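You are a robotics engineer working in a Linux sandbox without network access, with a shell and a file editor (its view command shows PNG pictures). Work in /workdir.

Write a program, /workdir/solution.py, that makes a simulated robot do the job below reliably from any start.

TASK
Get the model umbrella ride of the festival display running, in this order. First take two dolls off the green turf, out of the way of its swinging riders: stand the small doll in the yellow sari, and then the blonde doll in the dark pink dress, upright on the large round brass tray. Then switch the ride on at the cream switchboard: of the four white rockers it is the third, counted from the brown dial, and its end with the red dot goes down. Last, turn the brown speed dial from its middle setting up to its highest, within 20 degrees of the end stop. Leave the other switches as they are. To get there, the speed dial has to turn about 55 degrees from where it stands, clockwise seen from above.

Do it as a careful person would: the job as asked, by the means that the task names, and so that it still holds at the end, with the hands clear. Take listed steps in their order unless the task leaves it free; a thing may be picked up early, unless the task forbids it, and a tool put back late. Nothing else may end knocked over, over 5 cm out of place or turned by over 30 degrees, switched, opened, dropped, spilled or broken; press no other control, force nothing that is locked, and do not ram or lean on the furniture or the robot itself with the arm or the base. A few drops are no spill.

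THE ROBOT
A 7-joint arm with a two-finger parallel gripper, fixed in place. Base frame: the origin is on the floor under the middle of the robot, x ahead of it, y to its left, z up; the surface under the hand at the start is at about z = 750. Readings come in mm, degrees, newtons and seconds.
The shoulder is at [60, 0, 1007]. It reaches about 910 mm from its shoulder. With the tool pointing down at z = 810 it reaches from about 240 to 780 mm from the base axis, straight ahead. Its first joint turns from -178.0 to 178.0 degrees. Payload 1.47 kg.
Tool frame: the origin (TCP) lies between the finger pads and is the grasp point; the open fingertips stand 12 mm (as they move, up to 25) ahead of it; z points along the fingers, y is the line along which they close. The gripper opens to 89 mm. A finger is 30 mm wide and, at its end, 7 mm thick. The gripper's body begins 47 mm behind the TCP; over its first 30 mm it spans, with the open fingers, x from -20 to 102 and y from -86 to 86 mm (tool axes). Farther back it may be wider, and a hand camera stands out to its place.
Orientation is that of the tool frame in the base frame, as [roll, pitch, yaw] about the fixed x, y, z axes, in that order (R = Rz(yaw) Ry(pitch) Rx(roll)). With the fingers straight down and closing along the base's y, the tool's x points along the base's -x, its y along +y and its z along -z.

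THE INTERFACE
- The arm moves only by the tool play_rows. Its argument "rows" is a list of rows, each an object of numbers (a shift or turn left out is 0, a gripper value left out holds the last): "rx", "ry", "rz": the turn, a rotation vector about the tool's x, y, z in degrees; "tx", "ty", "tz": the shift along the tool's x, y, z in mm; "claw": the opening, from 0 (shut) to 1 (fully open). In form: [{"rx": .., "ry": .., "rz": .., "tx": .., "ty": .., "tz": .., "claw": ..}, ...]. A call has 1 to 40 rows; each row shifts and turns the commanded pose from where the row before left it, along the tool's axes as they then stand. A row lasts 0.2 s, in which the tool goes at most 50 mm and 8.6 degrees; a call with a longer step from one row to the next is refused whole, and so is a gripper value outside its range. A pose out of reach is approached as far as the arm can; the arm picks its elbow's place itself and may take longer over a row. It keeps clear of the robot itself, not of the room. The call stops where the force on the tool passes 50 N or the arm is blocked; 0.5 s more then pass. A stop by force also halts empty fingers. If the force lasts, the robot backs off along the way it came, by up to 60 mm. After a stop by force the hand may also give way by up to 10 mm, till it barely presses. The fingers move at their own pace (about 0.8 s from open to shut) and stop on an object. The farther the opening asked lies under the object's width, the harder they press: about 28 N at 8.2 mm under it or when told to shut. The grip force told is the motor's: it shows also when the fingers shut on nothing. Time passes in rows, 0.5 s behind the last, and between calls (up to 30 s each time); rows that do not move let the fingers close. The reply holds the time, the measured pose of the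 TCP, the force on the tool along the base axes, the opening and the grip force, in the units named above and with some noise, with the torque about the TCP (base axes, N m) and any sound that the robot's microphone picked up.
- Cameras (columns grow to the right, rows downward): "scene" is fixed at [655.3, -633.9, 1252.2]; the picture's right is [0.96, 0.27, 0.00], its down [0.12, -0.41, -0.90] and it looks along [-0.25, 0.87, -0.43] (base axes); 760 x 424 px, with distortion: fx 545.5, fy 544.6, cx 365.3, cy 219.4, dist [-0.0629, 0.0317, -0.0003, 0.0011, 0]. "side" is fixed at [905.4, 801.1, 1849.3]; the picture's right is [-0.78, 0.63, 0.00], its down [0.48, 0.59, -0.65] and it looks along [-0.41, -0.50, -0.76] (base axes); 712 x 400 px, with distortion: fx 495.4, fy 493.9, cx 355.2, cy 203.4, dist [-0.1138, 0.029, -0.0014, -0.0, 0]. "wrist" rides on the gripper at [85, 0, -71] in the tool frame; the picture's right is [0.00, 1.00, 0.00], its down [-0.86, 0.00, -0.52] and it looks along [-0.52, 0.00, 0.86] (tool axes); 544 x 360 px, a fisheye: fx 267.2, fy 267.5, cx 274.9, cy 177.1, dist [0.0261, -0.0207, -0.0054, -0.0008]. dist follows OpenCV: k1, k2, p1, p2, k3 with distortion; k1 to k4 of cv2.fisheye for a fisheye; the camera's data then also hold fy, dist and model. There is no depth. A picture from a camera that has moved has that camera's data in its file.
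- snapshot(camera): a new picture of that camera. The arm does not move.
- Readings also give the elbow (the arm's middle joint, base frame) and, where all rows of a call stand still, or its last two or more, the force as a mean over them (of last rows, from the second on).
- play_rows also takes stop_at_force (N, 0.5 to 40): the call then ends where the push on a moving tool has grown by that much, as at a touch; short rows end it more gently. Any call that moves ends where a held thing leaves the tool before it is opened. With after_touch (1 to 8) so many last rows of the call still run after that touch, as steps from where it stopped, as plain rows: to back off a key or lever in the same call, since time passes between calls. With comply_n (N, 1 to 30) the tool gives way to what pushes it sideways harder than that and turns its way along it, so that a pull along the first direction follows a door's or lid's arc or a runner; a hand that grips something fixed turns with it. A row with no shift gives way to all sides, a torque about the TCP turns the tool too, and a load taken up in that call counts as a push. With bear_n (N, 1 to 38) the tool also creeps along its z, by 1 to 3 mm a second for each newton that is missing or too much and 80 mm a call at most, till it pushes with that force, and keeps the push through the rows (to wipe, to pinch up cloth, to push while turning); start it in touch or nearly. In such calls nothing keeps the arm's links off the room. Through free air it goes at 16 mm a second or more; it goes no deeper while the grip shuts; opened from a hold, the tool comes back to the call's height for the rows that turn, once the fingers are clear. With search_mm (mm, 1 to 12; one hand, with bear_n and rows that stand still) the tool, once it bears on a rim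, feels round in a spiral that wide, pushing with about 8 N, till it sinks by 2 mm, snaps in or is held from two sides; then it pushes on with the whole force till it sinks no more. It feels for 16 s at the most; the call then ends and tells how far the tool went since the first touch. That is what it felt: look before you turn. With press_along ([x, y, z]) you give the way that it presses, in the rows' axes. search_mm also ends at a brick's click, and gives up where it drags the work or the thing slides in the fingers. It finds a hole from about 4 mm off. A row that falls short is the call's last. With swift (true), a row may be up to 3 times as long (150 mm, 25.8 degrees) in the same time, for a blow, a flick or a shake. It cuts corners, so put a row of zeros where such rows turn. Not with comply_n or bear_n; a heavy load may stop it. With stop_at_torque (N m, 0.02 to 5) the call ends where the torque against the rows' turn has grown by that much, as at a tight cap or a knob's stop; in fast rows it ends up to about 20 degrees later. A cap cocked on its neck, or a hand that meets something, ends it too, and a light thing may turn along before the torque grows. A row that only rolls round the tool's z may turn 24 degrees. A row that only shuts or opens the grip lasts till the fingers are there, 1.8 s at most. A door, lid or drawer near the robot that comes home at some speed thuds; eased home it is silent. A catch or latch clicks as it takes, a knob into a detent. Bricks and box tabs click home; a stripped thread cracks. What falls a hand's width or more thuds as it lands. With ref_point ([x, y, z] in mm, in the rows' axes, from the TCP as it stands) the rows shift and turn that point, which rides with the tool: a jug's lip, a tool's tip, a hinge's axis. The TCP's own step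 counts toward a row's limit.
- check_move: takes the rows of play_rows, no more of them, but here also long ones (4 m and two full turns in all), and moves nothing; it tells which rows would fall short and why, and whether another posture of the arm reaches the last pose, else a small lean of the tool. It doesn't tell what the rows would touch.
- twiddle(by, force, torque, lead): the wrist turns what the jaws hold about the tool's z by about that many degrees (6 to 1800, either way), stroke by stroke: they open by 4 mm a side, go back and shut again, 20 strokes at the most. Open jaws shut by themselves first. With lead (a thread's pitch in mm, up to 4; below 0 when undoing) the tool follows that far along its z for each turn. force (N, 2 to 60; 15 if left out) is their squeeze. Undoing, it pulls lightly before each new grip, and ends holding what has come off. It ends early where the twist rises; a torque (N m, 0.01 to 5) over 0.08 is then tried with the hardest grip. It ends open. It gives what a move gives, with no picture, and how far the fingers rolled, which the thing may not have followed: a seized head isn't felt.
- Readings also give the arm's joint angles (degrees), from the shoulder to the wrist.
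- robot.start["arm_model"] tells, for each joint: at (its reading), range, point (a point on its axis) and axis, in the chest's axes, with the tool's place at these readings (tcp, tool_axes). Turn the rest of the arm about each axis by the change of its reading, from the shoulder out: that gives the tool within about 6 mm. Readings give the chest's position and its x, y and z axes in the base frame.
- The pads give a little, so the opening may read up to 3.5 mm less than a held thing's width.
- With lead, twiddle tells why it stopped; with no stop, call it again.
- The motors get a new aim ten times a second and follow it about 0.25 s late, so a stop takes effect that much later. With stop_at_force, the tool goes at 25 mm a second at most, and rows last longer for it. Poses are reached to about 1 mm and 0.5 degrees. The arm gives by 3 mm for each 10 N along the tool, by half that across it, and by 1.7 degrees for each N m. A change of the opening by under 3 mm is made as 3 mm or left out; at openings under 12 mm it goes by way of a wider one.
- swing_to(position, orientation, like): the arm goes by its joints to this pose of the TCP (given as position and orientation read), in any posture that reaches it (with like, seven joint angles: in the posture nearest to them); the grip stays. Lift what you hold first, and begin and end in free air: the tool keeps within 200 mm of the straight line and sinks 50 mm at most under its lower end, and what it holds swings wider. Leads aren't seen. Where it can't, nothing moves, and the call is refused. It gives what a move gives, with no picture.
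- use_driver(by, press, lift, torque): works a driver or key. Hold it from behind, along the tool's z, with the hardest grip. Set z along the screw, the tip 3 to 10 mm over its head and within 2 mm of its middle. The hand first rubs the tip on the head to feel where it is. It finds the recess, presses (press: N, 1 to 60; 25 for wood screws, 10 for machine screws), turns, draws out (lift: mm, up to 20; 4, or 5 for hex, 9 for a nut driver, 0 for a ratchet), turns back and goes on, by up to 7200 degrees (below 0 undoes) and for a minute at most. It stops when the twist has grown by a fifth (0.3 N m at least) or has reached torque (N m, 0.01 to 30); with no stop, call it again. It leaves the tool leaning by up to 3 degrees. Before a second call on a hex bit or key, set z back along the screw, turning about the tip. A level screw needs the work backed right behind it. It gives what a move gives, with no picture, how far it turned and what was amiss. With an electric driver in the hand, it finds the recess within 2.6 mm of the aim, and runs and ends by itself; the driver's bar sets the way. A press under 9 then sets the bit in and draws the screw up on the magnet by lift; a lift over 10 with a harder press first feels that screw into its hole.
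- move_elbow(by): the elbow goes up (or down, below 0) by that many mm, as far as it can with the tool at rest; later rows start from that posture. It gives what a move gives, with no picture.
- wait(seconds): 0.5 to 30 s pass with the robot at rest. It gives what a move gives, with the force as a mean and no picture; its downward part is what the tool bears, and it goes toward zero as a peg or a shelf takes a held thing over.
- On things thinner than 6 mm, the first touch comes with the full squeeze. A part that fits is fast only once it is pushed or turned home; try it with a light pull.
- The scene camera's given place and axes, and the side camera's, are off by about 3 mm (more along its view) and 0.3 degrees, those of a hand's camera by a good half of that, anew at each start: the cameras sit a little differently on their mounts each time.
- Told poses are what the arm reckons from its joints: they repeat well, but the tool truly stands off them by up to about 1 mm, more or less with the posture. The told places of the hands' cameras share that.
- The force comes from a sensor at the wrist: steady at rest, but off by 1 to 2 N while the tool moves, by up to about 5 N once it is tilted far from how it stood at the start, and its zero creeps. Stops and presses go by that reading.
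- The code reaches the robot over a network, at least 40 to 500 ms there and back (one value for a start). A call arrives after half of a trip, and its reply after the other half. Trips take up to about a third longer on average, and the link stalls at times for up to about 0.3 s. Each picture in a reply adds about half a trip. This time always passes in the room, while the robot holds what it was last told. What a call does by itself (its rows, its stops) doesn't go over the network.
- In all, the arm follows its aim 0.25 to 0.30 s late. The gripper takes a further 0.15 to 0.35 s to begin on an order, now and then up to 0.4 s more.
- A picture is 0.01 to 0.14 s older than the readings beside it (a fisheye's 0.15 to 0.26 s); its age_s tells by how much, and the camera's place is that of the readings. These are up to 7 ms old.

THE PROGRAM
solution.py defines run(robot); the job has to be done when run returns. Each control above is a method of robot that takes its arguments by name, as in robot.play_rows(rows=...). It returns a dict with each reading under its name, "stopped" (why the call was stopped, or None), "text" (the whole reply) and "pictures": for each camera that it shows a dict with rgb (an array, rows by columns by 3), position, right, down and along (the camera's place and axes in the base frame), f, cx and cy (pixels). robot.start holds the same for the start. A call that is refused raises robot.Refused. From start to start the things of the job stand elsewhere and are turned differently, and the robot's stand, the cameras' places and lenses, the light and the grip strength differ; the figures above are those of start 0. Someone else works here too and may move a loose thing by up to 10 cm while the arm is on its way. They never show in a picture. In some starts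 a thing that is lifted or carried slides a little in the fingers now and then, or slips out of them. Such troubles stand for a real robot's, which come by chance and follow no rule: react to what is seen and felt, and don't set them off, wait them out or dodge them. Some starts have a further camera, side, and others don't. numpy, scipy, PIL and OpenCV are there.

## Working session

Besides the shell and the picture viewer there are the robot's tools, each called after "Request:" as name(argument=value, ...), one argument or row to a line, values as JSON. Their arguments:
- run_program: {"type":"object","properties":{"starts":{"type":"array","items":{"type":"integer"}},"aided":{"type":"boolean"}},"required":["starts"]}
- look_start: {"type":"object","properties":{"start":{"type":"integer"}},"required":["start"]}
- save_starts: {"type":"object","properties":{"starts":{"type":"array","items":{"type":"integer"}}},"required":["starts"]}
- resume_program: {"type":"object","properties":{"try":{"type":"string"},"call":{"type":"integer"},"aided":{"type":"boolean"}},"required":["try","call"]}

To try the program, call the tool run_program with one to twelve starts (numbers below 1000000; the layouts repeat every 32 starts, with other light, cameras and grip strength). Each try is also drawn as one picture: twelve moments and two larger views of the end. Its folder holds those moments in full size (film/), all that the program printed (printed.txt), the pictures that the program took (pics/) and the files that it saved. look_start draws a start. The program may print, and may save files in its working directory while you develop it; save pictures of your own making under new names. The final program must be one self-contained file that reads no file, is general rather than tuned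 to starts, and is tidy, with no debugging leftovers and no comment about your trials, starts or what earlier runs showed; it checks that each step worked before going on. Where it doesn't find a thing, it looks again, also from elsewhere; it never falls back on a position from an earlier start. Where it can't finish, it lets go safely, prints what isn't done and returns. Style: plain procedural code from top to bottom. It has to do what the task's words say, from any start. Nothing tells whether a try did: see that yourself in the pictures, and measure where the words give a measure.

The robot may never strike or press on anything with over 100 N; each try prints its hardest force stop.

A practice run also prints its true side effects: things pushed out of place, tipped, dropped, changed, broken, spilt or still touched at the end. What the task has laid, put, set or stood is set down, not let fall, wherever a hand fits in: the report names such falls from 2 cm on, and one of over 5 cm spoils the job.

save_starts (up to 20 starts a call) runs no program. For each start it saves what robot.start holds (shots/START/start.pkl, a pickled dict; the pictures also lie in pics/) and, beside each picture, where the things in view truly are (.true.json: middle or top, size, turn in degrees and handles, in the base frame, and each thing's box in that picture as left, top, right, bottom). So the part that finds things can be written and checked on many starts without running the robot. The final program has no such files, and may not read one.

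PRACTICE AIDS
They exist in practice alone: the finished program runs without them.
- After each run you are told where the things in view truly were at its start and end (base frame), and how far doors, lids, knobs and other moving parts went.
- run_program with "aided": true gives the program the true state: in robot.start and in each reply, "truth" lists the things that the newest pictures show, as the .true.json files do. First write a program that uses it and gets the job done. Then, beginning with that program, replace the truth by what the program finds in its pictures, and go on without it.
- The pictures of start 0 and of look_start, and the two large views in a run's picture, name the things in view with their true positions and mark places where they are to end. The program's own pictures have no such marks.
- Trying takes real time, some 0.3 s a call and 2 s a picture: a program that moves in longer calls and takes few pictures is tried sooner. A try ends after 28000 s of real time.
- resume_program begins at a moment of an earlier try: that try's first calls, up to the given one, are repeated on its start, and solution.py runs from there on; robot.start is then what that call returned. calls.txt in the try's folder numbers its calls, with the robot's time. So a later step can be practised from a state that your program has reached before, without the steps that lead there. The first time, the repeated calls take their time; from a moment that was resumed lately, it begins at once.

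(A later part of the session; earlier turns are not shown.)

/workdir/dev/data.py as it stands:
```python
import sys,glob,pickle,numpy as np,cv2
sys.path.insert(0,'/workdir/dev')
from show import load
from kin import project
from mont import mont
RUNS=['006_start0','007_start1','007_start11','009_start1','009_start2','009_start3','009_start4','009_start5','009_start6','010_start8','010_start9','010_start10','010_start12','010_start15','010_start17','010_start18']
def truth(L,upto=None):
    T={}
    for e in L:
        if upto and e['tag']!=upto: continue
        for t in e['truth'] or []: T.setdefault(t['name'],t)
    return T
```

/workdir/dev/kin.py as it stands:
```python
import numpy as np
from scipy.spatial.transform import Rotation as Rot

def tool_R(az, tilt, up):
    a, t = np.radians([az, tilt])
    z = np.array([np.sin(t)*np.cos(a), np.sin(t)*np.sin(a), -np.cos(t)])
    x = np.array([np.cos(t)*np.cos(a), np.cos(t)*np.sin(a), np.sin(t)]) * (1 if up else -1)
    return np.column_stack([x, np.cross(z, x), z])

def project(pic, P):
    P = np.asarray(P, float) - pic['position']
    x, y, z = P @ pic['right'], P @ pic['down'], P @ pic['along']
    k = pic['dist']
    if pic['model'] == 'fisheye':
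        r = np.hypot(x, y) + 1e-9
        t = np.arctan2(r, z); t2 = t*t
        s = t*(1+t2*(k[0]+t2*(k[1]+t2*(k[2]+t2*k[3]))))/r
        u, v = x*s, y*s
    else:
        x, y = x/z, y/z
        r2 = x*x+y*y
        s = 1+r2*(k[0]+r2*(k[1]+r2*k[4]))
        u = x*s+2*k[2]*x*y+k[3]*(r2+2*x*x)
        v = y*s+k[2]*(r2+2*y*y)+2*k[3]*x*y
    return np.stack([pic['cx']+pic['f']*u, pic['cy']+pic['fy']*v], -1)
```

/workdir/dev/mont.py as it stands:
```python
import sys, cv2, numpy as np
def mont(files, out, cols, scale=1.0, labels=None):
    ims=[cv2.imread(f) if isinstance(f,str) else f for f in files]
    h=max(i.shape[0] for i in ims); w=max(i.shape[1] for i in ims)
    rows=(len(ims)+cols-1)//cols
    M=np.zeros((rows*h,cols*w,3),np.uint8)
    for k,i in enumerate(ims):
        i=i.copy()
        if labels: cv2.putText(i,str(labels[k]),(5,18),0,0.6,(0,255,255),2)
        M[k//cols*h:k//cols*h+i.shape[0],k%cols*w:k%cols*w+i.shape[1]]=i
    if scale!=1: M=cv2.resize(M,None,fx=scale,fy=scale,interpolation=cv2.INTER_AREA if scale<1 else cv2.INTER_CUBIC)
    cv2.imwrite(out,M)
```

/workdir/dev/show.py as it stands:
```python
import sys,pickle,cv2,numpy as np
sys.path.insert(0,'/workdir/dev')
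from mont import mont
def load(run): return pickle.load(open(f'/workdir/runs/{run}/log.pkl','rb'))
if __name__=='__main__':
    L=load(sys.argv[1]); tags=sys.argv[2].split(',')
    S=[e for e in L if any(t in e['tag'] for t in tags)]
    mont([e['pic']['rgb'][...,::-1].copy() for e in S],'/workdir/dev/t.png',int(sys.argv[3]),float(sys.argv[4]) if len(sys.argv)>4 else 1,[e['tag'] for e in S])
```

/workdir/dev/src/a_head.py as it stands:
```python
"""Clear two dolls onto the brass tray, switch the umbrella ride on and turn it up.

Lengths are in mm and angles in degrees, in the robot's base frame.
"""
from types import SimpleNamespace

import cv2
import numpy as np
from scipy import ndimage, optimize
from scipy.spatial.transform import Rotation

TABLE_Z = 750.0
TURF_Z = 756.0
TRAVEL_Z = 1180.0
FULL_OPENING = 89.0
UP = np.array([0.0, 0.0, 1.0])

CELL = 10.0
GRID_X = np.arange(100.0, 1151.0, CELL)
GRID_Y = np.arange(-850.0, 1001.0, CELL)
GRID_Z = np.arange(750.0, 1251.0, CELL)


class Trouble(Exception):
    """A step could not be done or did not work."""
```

View /workdir/dev/t.png

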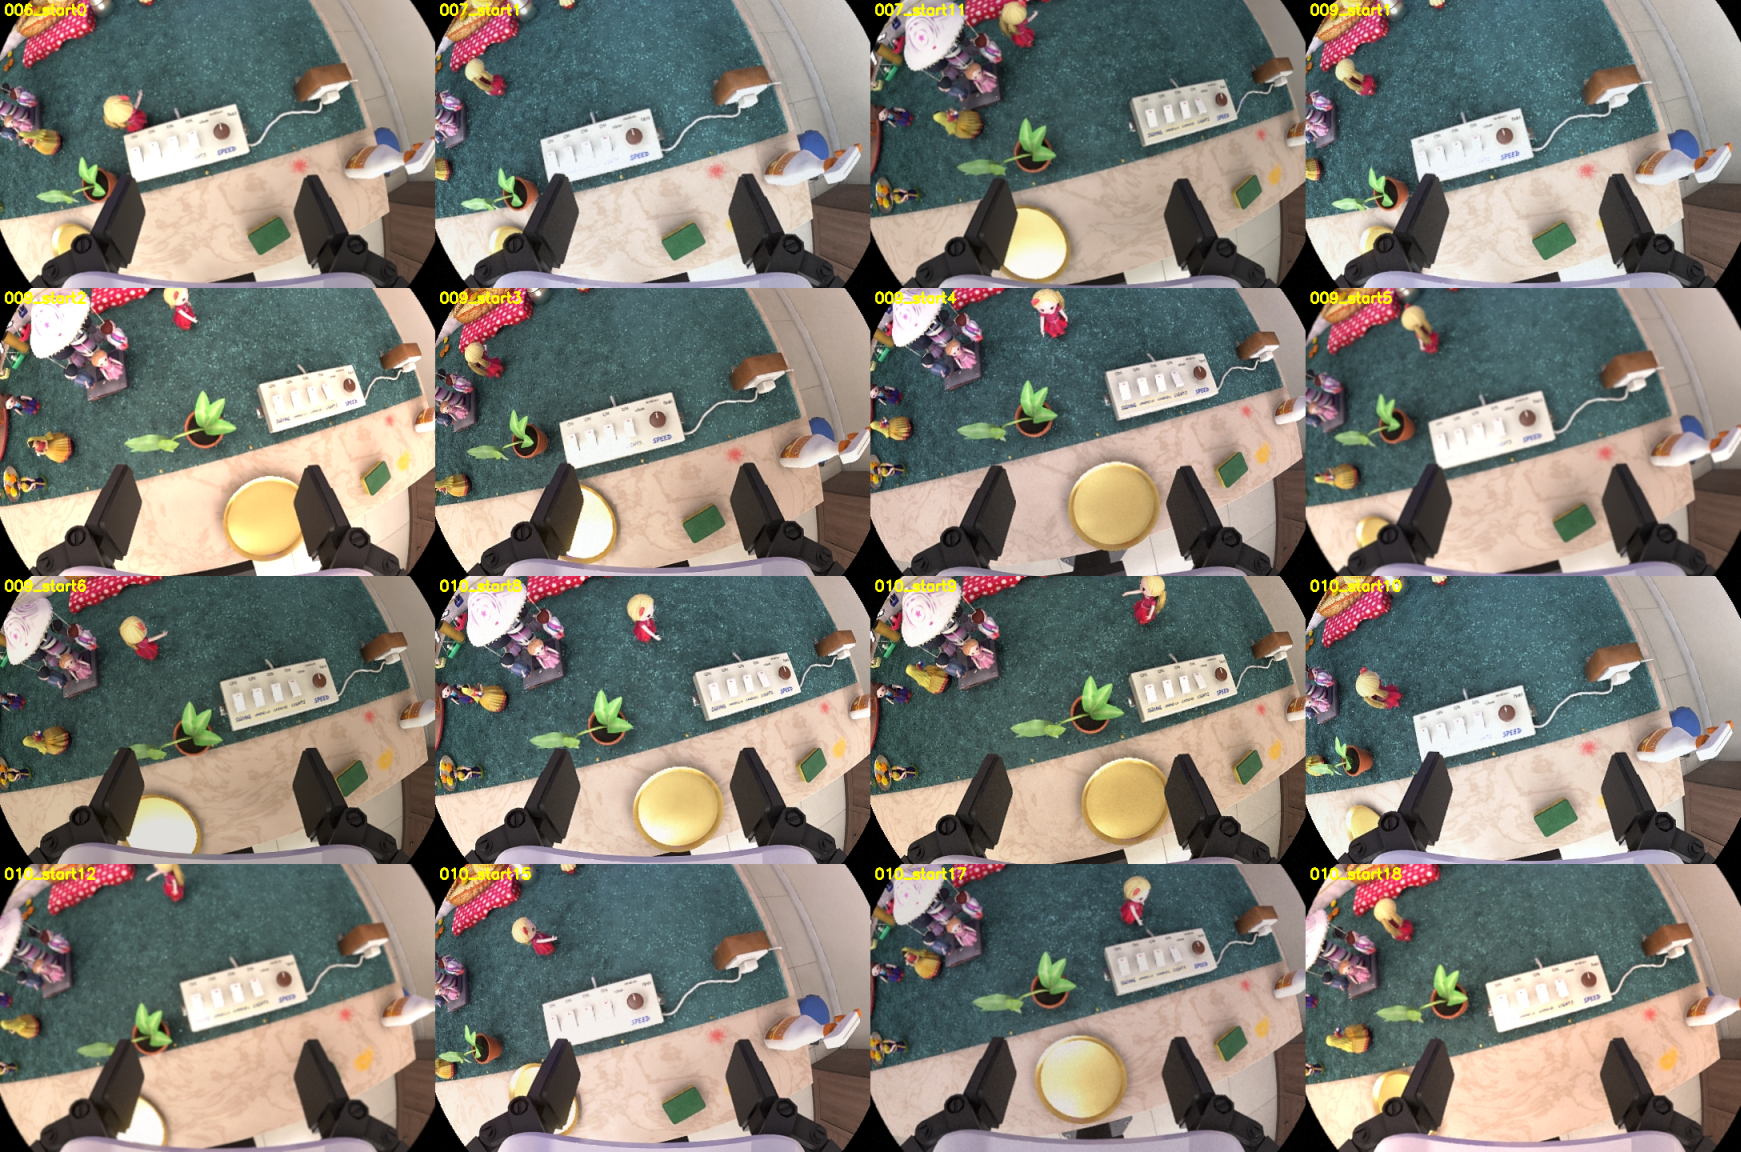

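```bash
cd /workdir; cat > dev/crops.py <<'E'
import sys; sys.path.insert(0,'/workdir/dev')
from data import *
from scipy.spatial.transform import Rotation
def cast(L):
    v=[]
    for e in L:
        if e['cam']!='wrist': continue
        b=cv2.blur(e['pic']['rgb'].astype(np.float32),(5,5)); m=(b[...,1]>1.2*b[...,0])&(b[...,2]>1.1*b[...,0])&(b[...,1]>25)
        if m.sum()>5000: v.append(np.median(b[m],0))
        if len(v)==8: break
    v=np.mean(v,0); return np.array([0.72,1,1.02])/(v/v[1])
def samples(name,runs,tags):
    out=[]
    for r in runs:
        L=load(r); g=cast(L)
        for e in L:
            if e['cam']!='wrist' or not any(e['tag'].endswith(t) for t in tags): continue
            t=[t for t in e['truth'] if t['name']==name]
            if not t or t[0]['tilt']>1 or abs(t[0]['foot_top_z'][0]-756)>1: continue
            t=t[0]; out.append(dict(run=r,e=e,gain=g,foot=np.array([*t['centre'][:2],756.]),yaw=t['yaw']))
    return out
def crop(s,n=110,half=110):
    pic=s['e']['pic']; c=s['foot']+[0,0,86]; v=c-pic['position']; v/=np.linalg.norm(v)
    rt=np.cross(v,[0,0,1]); rt/=np.linalg.norm(rt); dn=np.cross(v,rt)
    a=np.linspace(-half,half,n); P=c+a[None,:,None]*rt+a[:,None,None]*dn
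    uv=project(pic,P).astype(np.float32)
    return cv2.remap(np.clip(pic['rgb']*s['gain'],0,255).astype(np.uint8),uv[...,0],uv[...,1],cv2.INTER_LINEAR),P
if __name__=='__main__':
    ims=[]
    for name,tag in (('yellow sari doll','sari'),('blonde doll','blonde')):
        S=samples(name,RUNS,[tag+'_far'])[:12]+samples(name,RUNS,['survey'])[::9][:12]
        ims+=[crop(s,200)[0][...,::-1].copy() for s in S]
    mont(ims,'/workdir/dev/t.png',8)
E
python dev/crops.py
```

```text
(no output)
```

View /workdir/dev/t.png

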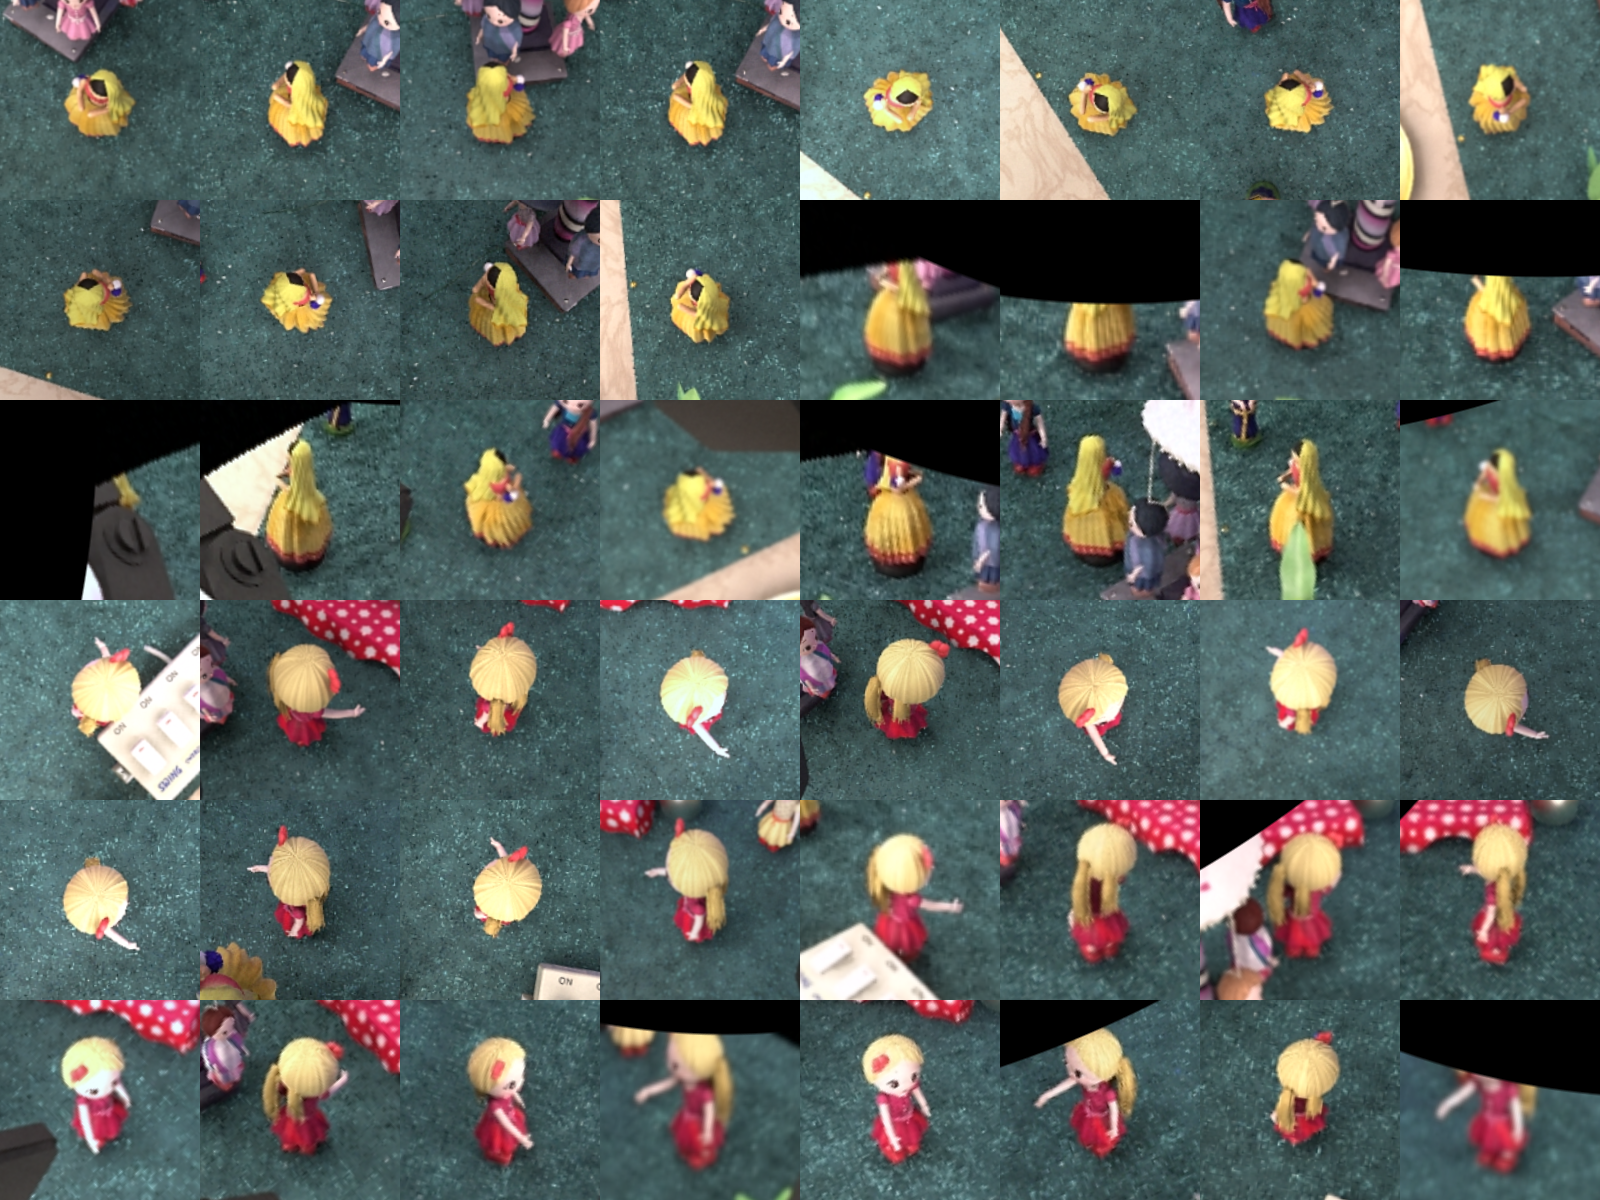

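```bash
cd /workdir; cat > dev/fit.py <<'E'
import sys; sys.path.insert(0,'/workdir/dev')
from crops import *
import json
def feat(rgb):
    rgb=rgb.astype(np.float32); s=rgb.sum(-1)+30
    return np.stack([(rgb[...,0]-rgb[...,1])/s,(rgb[...,1]-rgb[...,2])/s,np.log(s)],-1)
C={'turf':[-.085,0,5.6,.025,.02,.35],'gold':[.09,.27,6.0,.04,.06,.3],'lime':[.02,.24,6.1,.03,.05,.3],'black':[.02,.02,5.1,.04,.04,.4],'red':[.35,-.03,5.7,.12,.06,.3],
   'hair':[.05,.15,6.3,.03,.05,.25],'skin':[.05,.02,6.4,.05,.04,.25]}
M={'sari':[(0,0,12,24,'black'),(0,0,48,40,'gold'),(0,0,72,33,'gold'),(0,0,100,19,'gold'),(-3,-3,122,15,'red'),(-18,-3,120,9,'skin'),(3,-3,154,12,'black'),(8,4,152,15,'lime'),(13,9,128,17,'lime'),(18,14,100,20,'lime'),(22,18,78,18,'lime')]+[(24*np.cos(a),24*np.sin(a),32,15,'red') for a in np.radians([0,60,120,180,240,300])],
   'blonde':[(-8,1.5,143,30,'hair'),(-8,-7,134,22,'skin'),(24,12,135,10,'hair'),(28,14,115,11,'hair'),(28,14,95,11,'hair'),(28,14,77,9,'hair'),(0,24,112,9,'hair'),(0,24,94,9,'hair'),(-34,-9,160,9,'red'),(-5,0,96,17,'red'),(-5,0,74,19,'red'),(-17,0,50,20,'red'),(7,0,50,20,'red'),(-5,0,52,25,'red'),(-5,0,24,10,'skin'),(-14,-3,8,10,'red'),(4,-3,8,10,'red'),(-28,-15,98,6,'skin'),(-36,-30,94,6,'skin'),(-44,-45,90,6,'skin')]}
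def dens(f,c):
    c=np.array(c); z=(f-c[:3])/c[3:]; return (1+(z*z).sum(-1)/8)**-5.5/np.prod(c[3:])/14.5
GEN=[.08,.05,5.9,.13,.1,.6]
def prep(kind):
    name={'sari':'yellow sari doll','blonde':'blonde doll'}[kind]
    S=samples(name,RUNS,[kind+'_far'])+samples(name,[r for r in RUNS if r!='010_start9'],[kind+'_near'])+samples(name,RUNS,['survey'])
    if kind=='sari': S+=samples(name,['013_start5'],['near'])[::2]
    D=[]
    for s in S:
        im,P=crop(s,60,100); pic=s['e']['pic']; uv=project(pic,P)
        ok=(uv[...,0]>1)&(uv[...,0]<542)&(uv[...,1]>1)&(uv[...,1]<215+75*(abs(uv[...,0]-272)<85))&(np.hypot(uv[...,0]-275,uv[...,1]-177)<275)
        if ok[10:50,18:42].mean()<.9: continue
        R=Rotation.from_euler('z',s['yaw'],degrees=True).as_matrix()
        o=(pic['position']-s['foot'])@R; d=(P-pic['position'])@R; d/=np.linalg.norm(d,axis=-1,keepdims=True)
        D.append((o,d,feat(im),ok,im))
    return [np.array(x) for x in zip(*D)]
def depth(o,d,b):
    v=(np.array(b[:3])-o).astype(np.float32); t=np.einsum('nijk,nk->nij',d,v); q=b[3]**2-((v*v).sum(1)[:,None,None]-t*t)
    return np.where(q>0,t-np.sqrt(np.abs(q)),np.float32(1e9))
data={k:prep(k) for k in M}
for k in M: data[k][1]=data[k][1].astype(np.float32); print(k,len(data[k][0]))
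for it in range(5):
    pix={c:[] for c in C}
    for k in M:
        o,d,f,ok,im=data[k]; g=dens(f,GEN); bg=.6*dens(f,C['turf'])+.4*g
        Lc={c:(np.clip(np.log((.8*dens(f,C[c])+.2*g)/bg),-2.5,2.5)*ok).astype(np.float32) for c in C}
        B=[list(b) for b in M[k]]; Z=np.array([depth(o,d,b) for b in B])
        for sweep in range(2):
          for i,b in enumerate(B):
            Z[i]=1e9; j=Z.argmin(0); z=Z.min(0); rest=np.zeros_like(z)
            for n,bb in enumerate(B):
                if n!=i: rest=np.where((j==n)&(z<1e8),Lc[bb[4]],rest)
            gain=Lc[b[4]]-rest
            sc=lambda bb:(gain*(depth(o,d,bb)<z)).sum()
            best=sc(b)
            for st in (3,1):
                for a in range(4):
                    for sg in (1,-1):
                        t=list(b); t[a]=round(t[a]+sg*st)
                        if t[3]<5 or t[2]-t[3]<-8: continue
                        v=sc(t)
                        if v>best+20: best=v; b[:]=t
            Z[i]=depth(o,d,b); b.append(round(float(best))) if len(b)==5 else b.__setitem__(5,round(float(best)))
        M[k]=B; j=Z.argmin(0); hit=(Z.min(0)<1e8)
        for n,b in enumerate(B): pix[b[4]].append(f[hit&ok&(j==n)])
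        pix['turf'].append(f[~hit&ok])
        if it==4:
            col={'gold':(230,180,50),'lime':(200,200,60),'black':(20,20,20),'red':(200,30,60),'hair':(240,220,140),'skin':(250,220,210)}
            ren=np.array([col[b[4]] for b in B],np.uint8)[j]*hit[...,None]+(~hit[...,None])*np.array([60,90,90],np.uint8)
            ix=np.linspace(0,len(o)-1,20).astype(int)
            mont([np.vstack([im[n],ren[n].astype(np.uint8)])[...,::-1] for n in ix],f'/workdir/dev/fit_{k}.png',10,2.5)
    for c in C:
        x=np.concatenate(pix[c]); w=.8*dens(x,C[c]); w=w/(w+.2*dens(x,GEN)+.1*dens(x,C['turf'])*(c!='turf'))
        m=np.average(x,0,w); C[c]=[*m,*np.sqrt(np.average((x-m)**2,0,w))]
for c in C: print(c,np.round(C[c],3).tolist())
for k in M: print(k,[[round(x) if not isinstance(x,str) else x for x in b] for b in M[k]])
E
time python dev/fit.py && python -c "
import sys; sys.path.insert(0,'dev'); from mont import mont; mont(['dev/fit_sari.png','dev/fit_blonde.png'],'dev/t.png',1)"
```

```text
sari 93
blonde 95
turf [-0.09, -0.002, 5.586, 0.011, 0.008, 0.177]
gold [0.082, 0.165, 6.093, 0.031, 0.037, 0.236]
lime [0.029, 0.179, 6.21, 0.017, 0.02, 0.218]
black [0.065, 0.068, 5.493, 0.048, 0.057, 0.613]
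red [0.324, -0.05, 5.696, 0.122, 0.044, 0.289]
hair [0.045, 0.097, 6.343, 0.026, 0.021, 0.203]
skin [0.039, 0.015, 6.267, 0.047, 0.033, 0.328]
sari [[0, 0, 12, 24, 'black', 306], [0, -1, 50, 38, 'gold', 16075], [5, 0, 76, 33, 'gold', 1307], [3, -6, 100, 22, 'gold', 284], [3, 0, 125, 13, 'red', 1457], [-16, -3, 123, 10, 'skin', 1961], [7, -3, 154, 12, 'black', 3692], [8, 2, 152, 15, 'lime', 6552], [10, 6, 125, 14, 'lime', 1794], [19, 7, 100, 16, 'lime', 211], [18, 14, 75, 14, 'lime', -12], [24, 0, 29, 15, 'red', 120], [13, 18, 32, 15, 'red', 123], [-9, 20, 32, 15, 'red', 48], [-24, 3, 32, 15, 'red', 84], [-9, -21, 32, 15, 'red', 43], [9, -22, 32, 15, 'red', 162]]
blonde [[-8, 2, 146, 30, 'hair', 38890], [-12, -8, 145, 24, 'skin', 3744], [23, 12, 135, 10, 'hair', 1270], [27, 12, 118, 10, 'hair', 1312], [28, 12, 95, 11, 'hair', 1017], [26, 11, 80, 9, 'hair', 237], [-1, 21, 115, 10, 'hair', 1179], [-1, 21, 97, 7, 'hair', 445], [-33, -10, 168, 7, 'red', 1559], [-4, 0, 96, 20, 'red', 729], [-2, -3, 74, 19, 'red', 72], [-14, 1, 40, 22, 'red', 274], [11, -1, 39, 24, 'red', 298], [-1, -1, 38, 31, 'red', 1771], [-5, 0, 24, 10, 'skin', 0], [-10, 2, 5, 13, 'red', 478], [11, 0, 5, 13, 'red', 612], [-31, -15, 98, 9, 'skin', 1104], [-39, -29, 94, 8, 'skin', 1251], [-42, -44, 90, 8, 'skin', 1538]]
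real	0m29.216s
user	0m28.734s
sys	0m0.527s
```

View /workdir/dev/t.png

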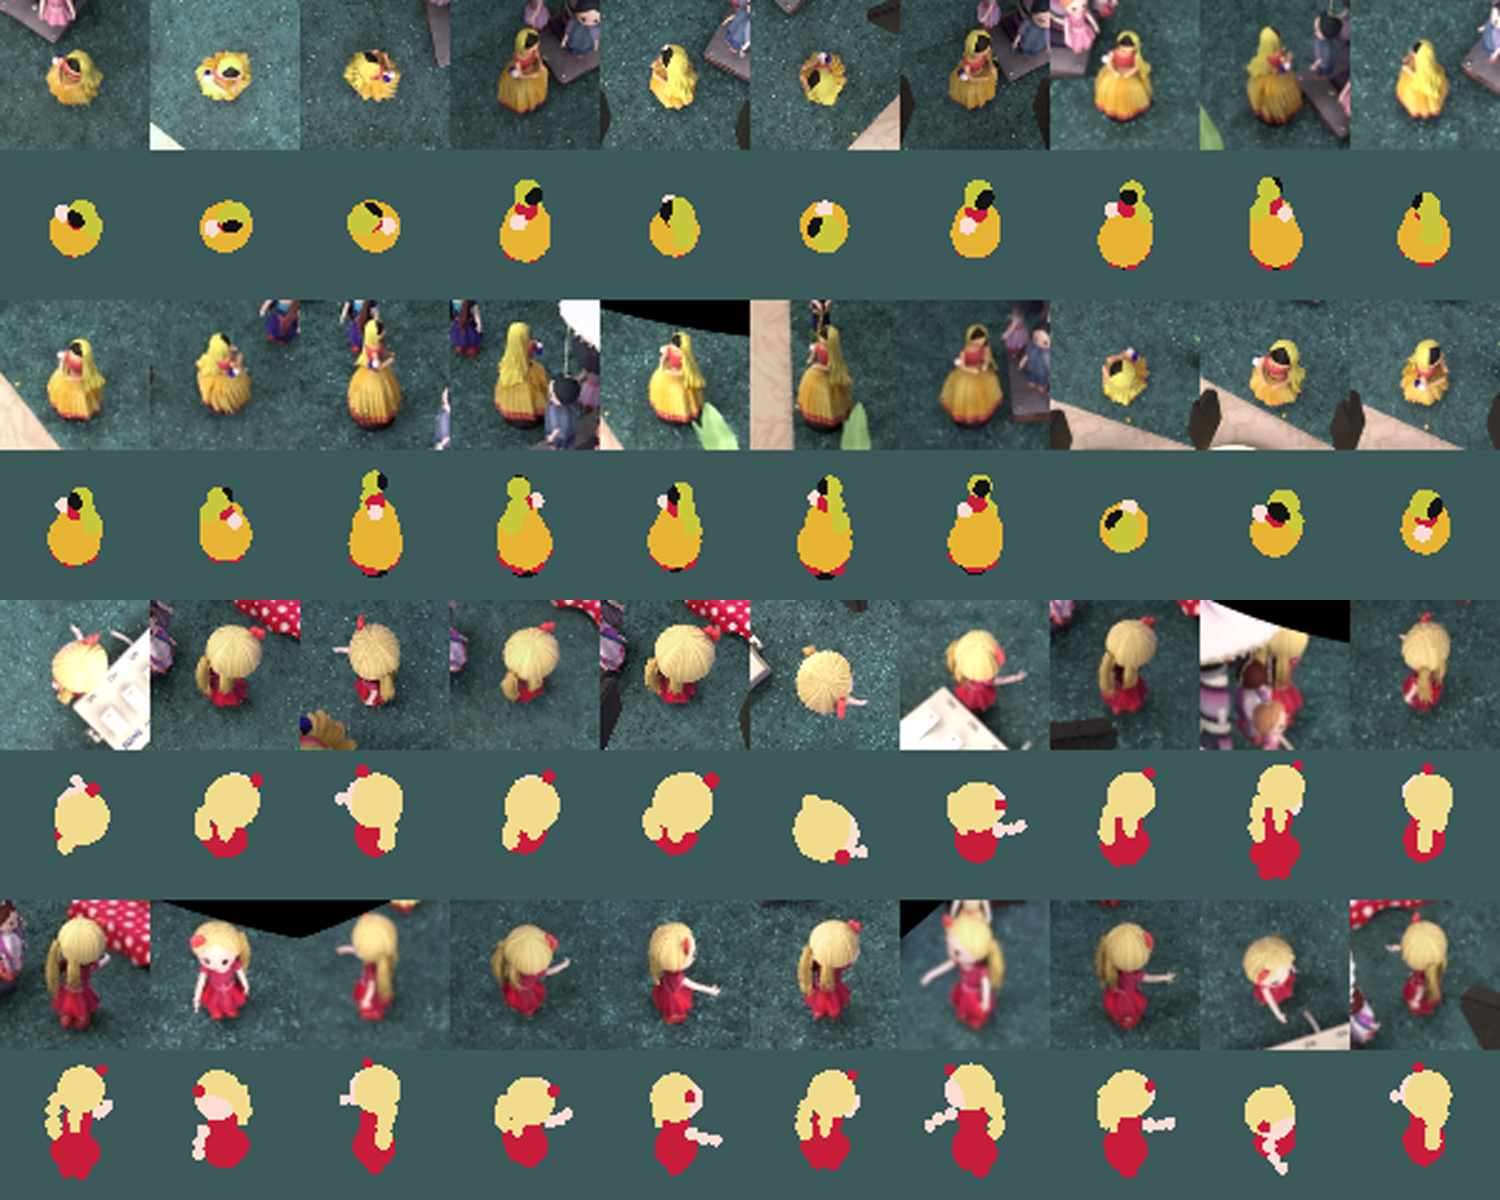

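```bash
cd /workdir; python - <<'E'
import sys; sys.path.insert(0,'dev')
from crops import *
def feat(rgb):
    rgb=rgb.astype(np.float32); s=rgb.sum(-1)+30
    return np.stack([(rgb[...,0]-rgb[...,1])/s,(rgb[...,1]-rgb[...,2])/s,np.log(s)],-1)
P={k:[] for k in('marble','brass','rim','board','dial','canopy','leaf')}
rng=np.random.default_rng(0)
def disc(c,r0,r1,z,n=300):
    a=rng.uniform(0,6.283,n); r=np.sqrt(rng.uniform(r0**2,r1**2,n)); return np.c_[c[0]+r*np.cos(a),c[1]+r*np.sin(a),np.full(n,z)]
for r in RUNS:
    L=load(r); g=cast(L); T=truth(L,'survey'); s=np.array(T['umbrella switch']['centre']); tr=np.array(T['large brass tray']['centre']); d=np.array(T['speed dial']['centre'])
    if r==RUNS[0]:
        for n in('umbrella ride canopy','umbrella switch','speed dial','lights switch'): print(T[n])
    m=np.c_[rng.uniform(s[0]-340,s[0]-110,2000),rng.uniform(s[1],s[1]+700,2000),np.full(2000,750)]; m=m[np.hypot(*(m-tr)[:,:2].T)>140]
    Q=dict(marble=m,brass=disc(tr,0,95,754),rim=disc(tr,103,112,768),board=disc(d,28,40,798),dial=disc(d,0,14,822),canopy=disc(s[:2]+[238,451],0,50,1035))
    for e in L[:8]:
        f=feat(np.clip(cv2.GaussianBlur(e['pic']['rgb'],(0,0),.7)*g,0,255))
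        for k,q in Q.items():
            uv=project(e['pic'],q); ok=(uv[:,0]>1)&(uv[:,0]<542)&(uv[:,1]>1)&(uv[:,1]<215+90*(abs(uv[:,0]-272)<80))&(np.hypot(uv[:,0]-275,uv[:,1]-177)<270)
            uv=uv[ok].round().astype(int); P[k].append(f[uv[:,1],uv[:,0]])
for k in P:
    if P[k]:
        x=np.concatenate(P[k]); print(k,len(x),np.percentile(x,[2,16,50,84,98],axis=0).T.round(3).tolist())
# hand mask
exec(open('dev/src/a_head.py').read()); exec(open('dev/src/d_plan.py').read())
L=load('010_start9'); ims=[]
for e in L:
    if e['tag'] in('board','board_near','dial_near','sari_hover') and e['cam']=='wrist':
        im=e['pic']['rgb'][...,::-1].copy(); h=e['opening']/2; tip=25-13*(e['opening']/89)**2
        for s in(-1,1):
            for box in ([(x,s*(h+y),z) for x in(-17,17) for y,z in((-2,tip+2),(10,tip+2),(-2,tip-45),(22,tip-45))],
                        [(x,s*y,z) for x in(-19,19) for y,z in((h-2,tip-42),(h+24,tip-42),(0,-58),(.6*h+62,-62))],
                        [(x,s*y,z) for x in(-36,38) for y in (0,60) for z in(-72,-90)]):
                uv=project(e['pic'],e['place']+np.array(box)@e['axes'].T)
                cv2.polylines(im,[cv2.convexHull(uv.round().astype(np.int32))],True,(0,0,255),1)
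        cv2.circle(im,(275,177),278,(0,255,0),1)
        ims.append(im)
mont(ims,'dev/t.png',2,1.4)
E
```

```text
{'name': 'umbrella ride canopy', 'centre': [812.0, 469.0, 1041.0], 'moves': 'turns', 'axis': [0.0, 0.0, 1.0], 'pivot': [812.0, 469.0, 1018.0], 'now': -0.0, 'shut_open': [0.0, 360.0]}
{'name': 'umbrella switch', 'centre': [574.0, 18.0, 802.0], 'handles': [[573.0, 18.0, 808.0]], 'moves': 'turns', 'axis': [0.0, 1.0, 0.0], 'pivot': [575.0, 18.0, 800.0], 'now': -0.0, 'shut_open': [0.0, 24.0]}
{'name': 'speed dial', 'centre': [575.0, -143.0, 813.0], 'handles': [[575.0, -143.0, 816.0]], 'moves': 'turns', 'axis': [0.0, 0.0, -1.0], 'pivot': [575.0, -143.0, 798.0], 'now': 60.0, 'shut_open': [0.0, 120.0]}
{'name': 'lights switch', 'centre': [576.0, -76.0, 802.0], 'handles': [[577.0, -76.0, 808.0]], 'moves': 'turns', 'axis': [0.0, 1.0, 0.0], 'pivot': [575.0, -76.0, 800.0], 'now': 24.0, 'shut_open': [0.0, 24.0]}
marble 34205 [[0.004, 0.024, 0.044, 0.053, 0.059], [0.023, 0.027, 0.032, 0.036, 0.04], [6.276, 6.387, 6.494, 6.581, 6.628]]
brass 6499 [[-0.023, -0.006, 0.004, 0.062, 0.073], [-0.001, 0.014, 0.093, 0.127, 0.132], [6.184, 6.335, 6.558, 6.653, 6.676]]
rim 5604 [[-0.02, 0.011, 0.081, 0.1, 0.119], [0.0, 0.065, 0.139, 0.161, 0.175], [5.88, 6.04, 6.22, 6.552, 6.661]]
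board 12183 [[-0.021, 0.003, 0.018, 0.026, 0.083], [-0.04, 0.009, 0.019, 0.024, 0.032], [5.862, 6.384, 6.54, 6.642, 6.664]]
dial 12237 [[0.048, 0.09, 0.135, 0.16, 0.169], [0.015, 0.027, 0.04, 0.049, 0.055], [5.386, 5.559, 5.755, 6.003, 6.315]]
canopy 13750 [[-0.021, 0.0, 0.022, 0.041, 0.092], [-0.073, -0.031, -0.01, 0.0, 0.014], [6.233, 6.433, 6.594, 6.659, 6.675]]
```

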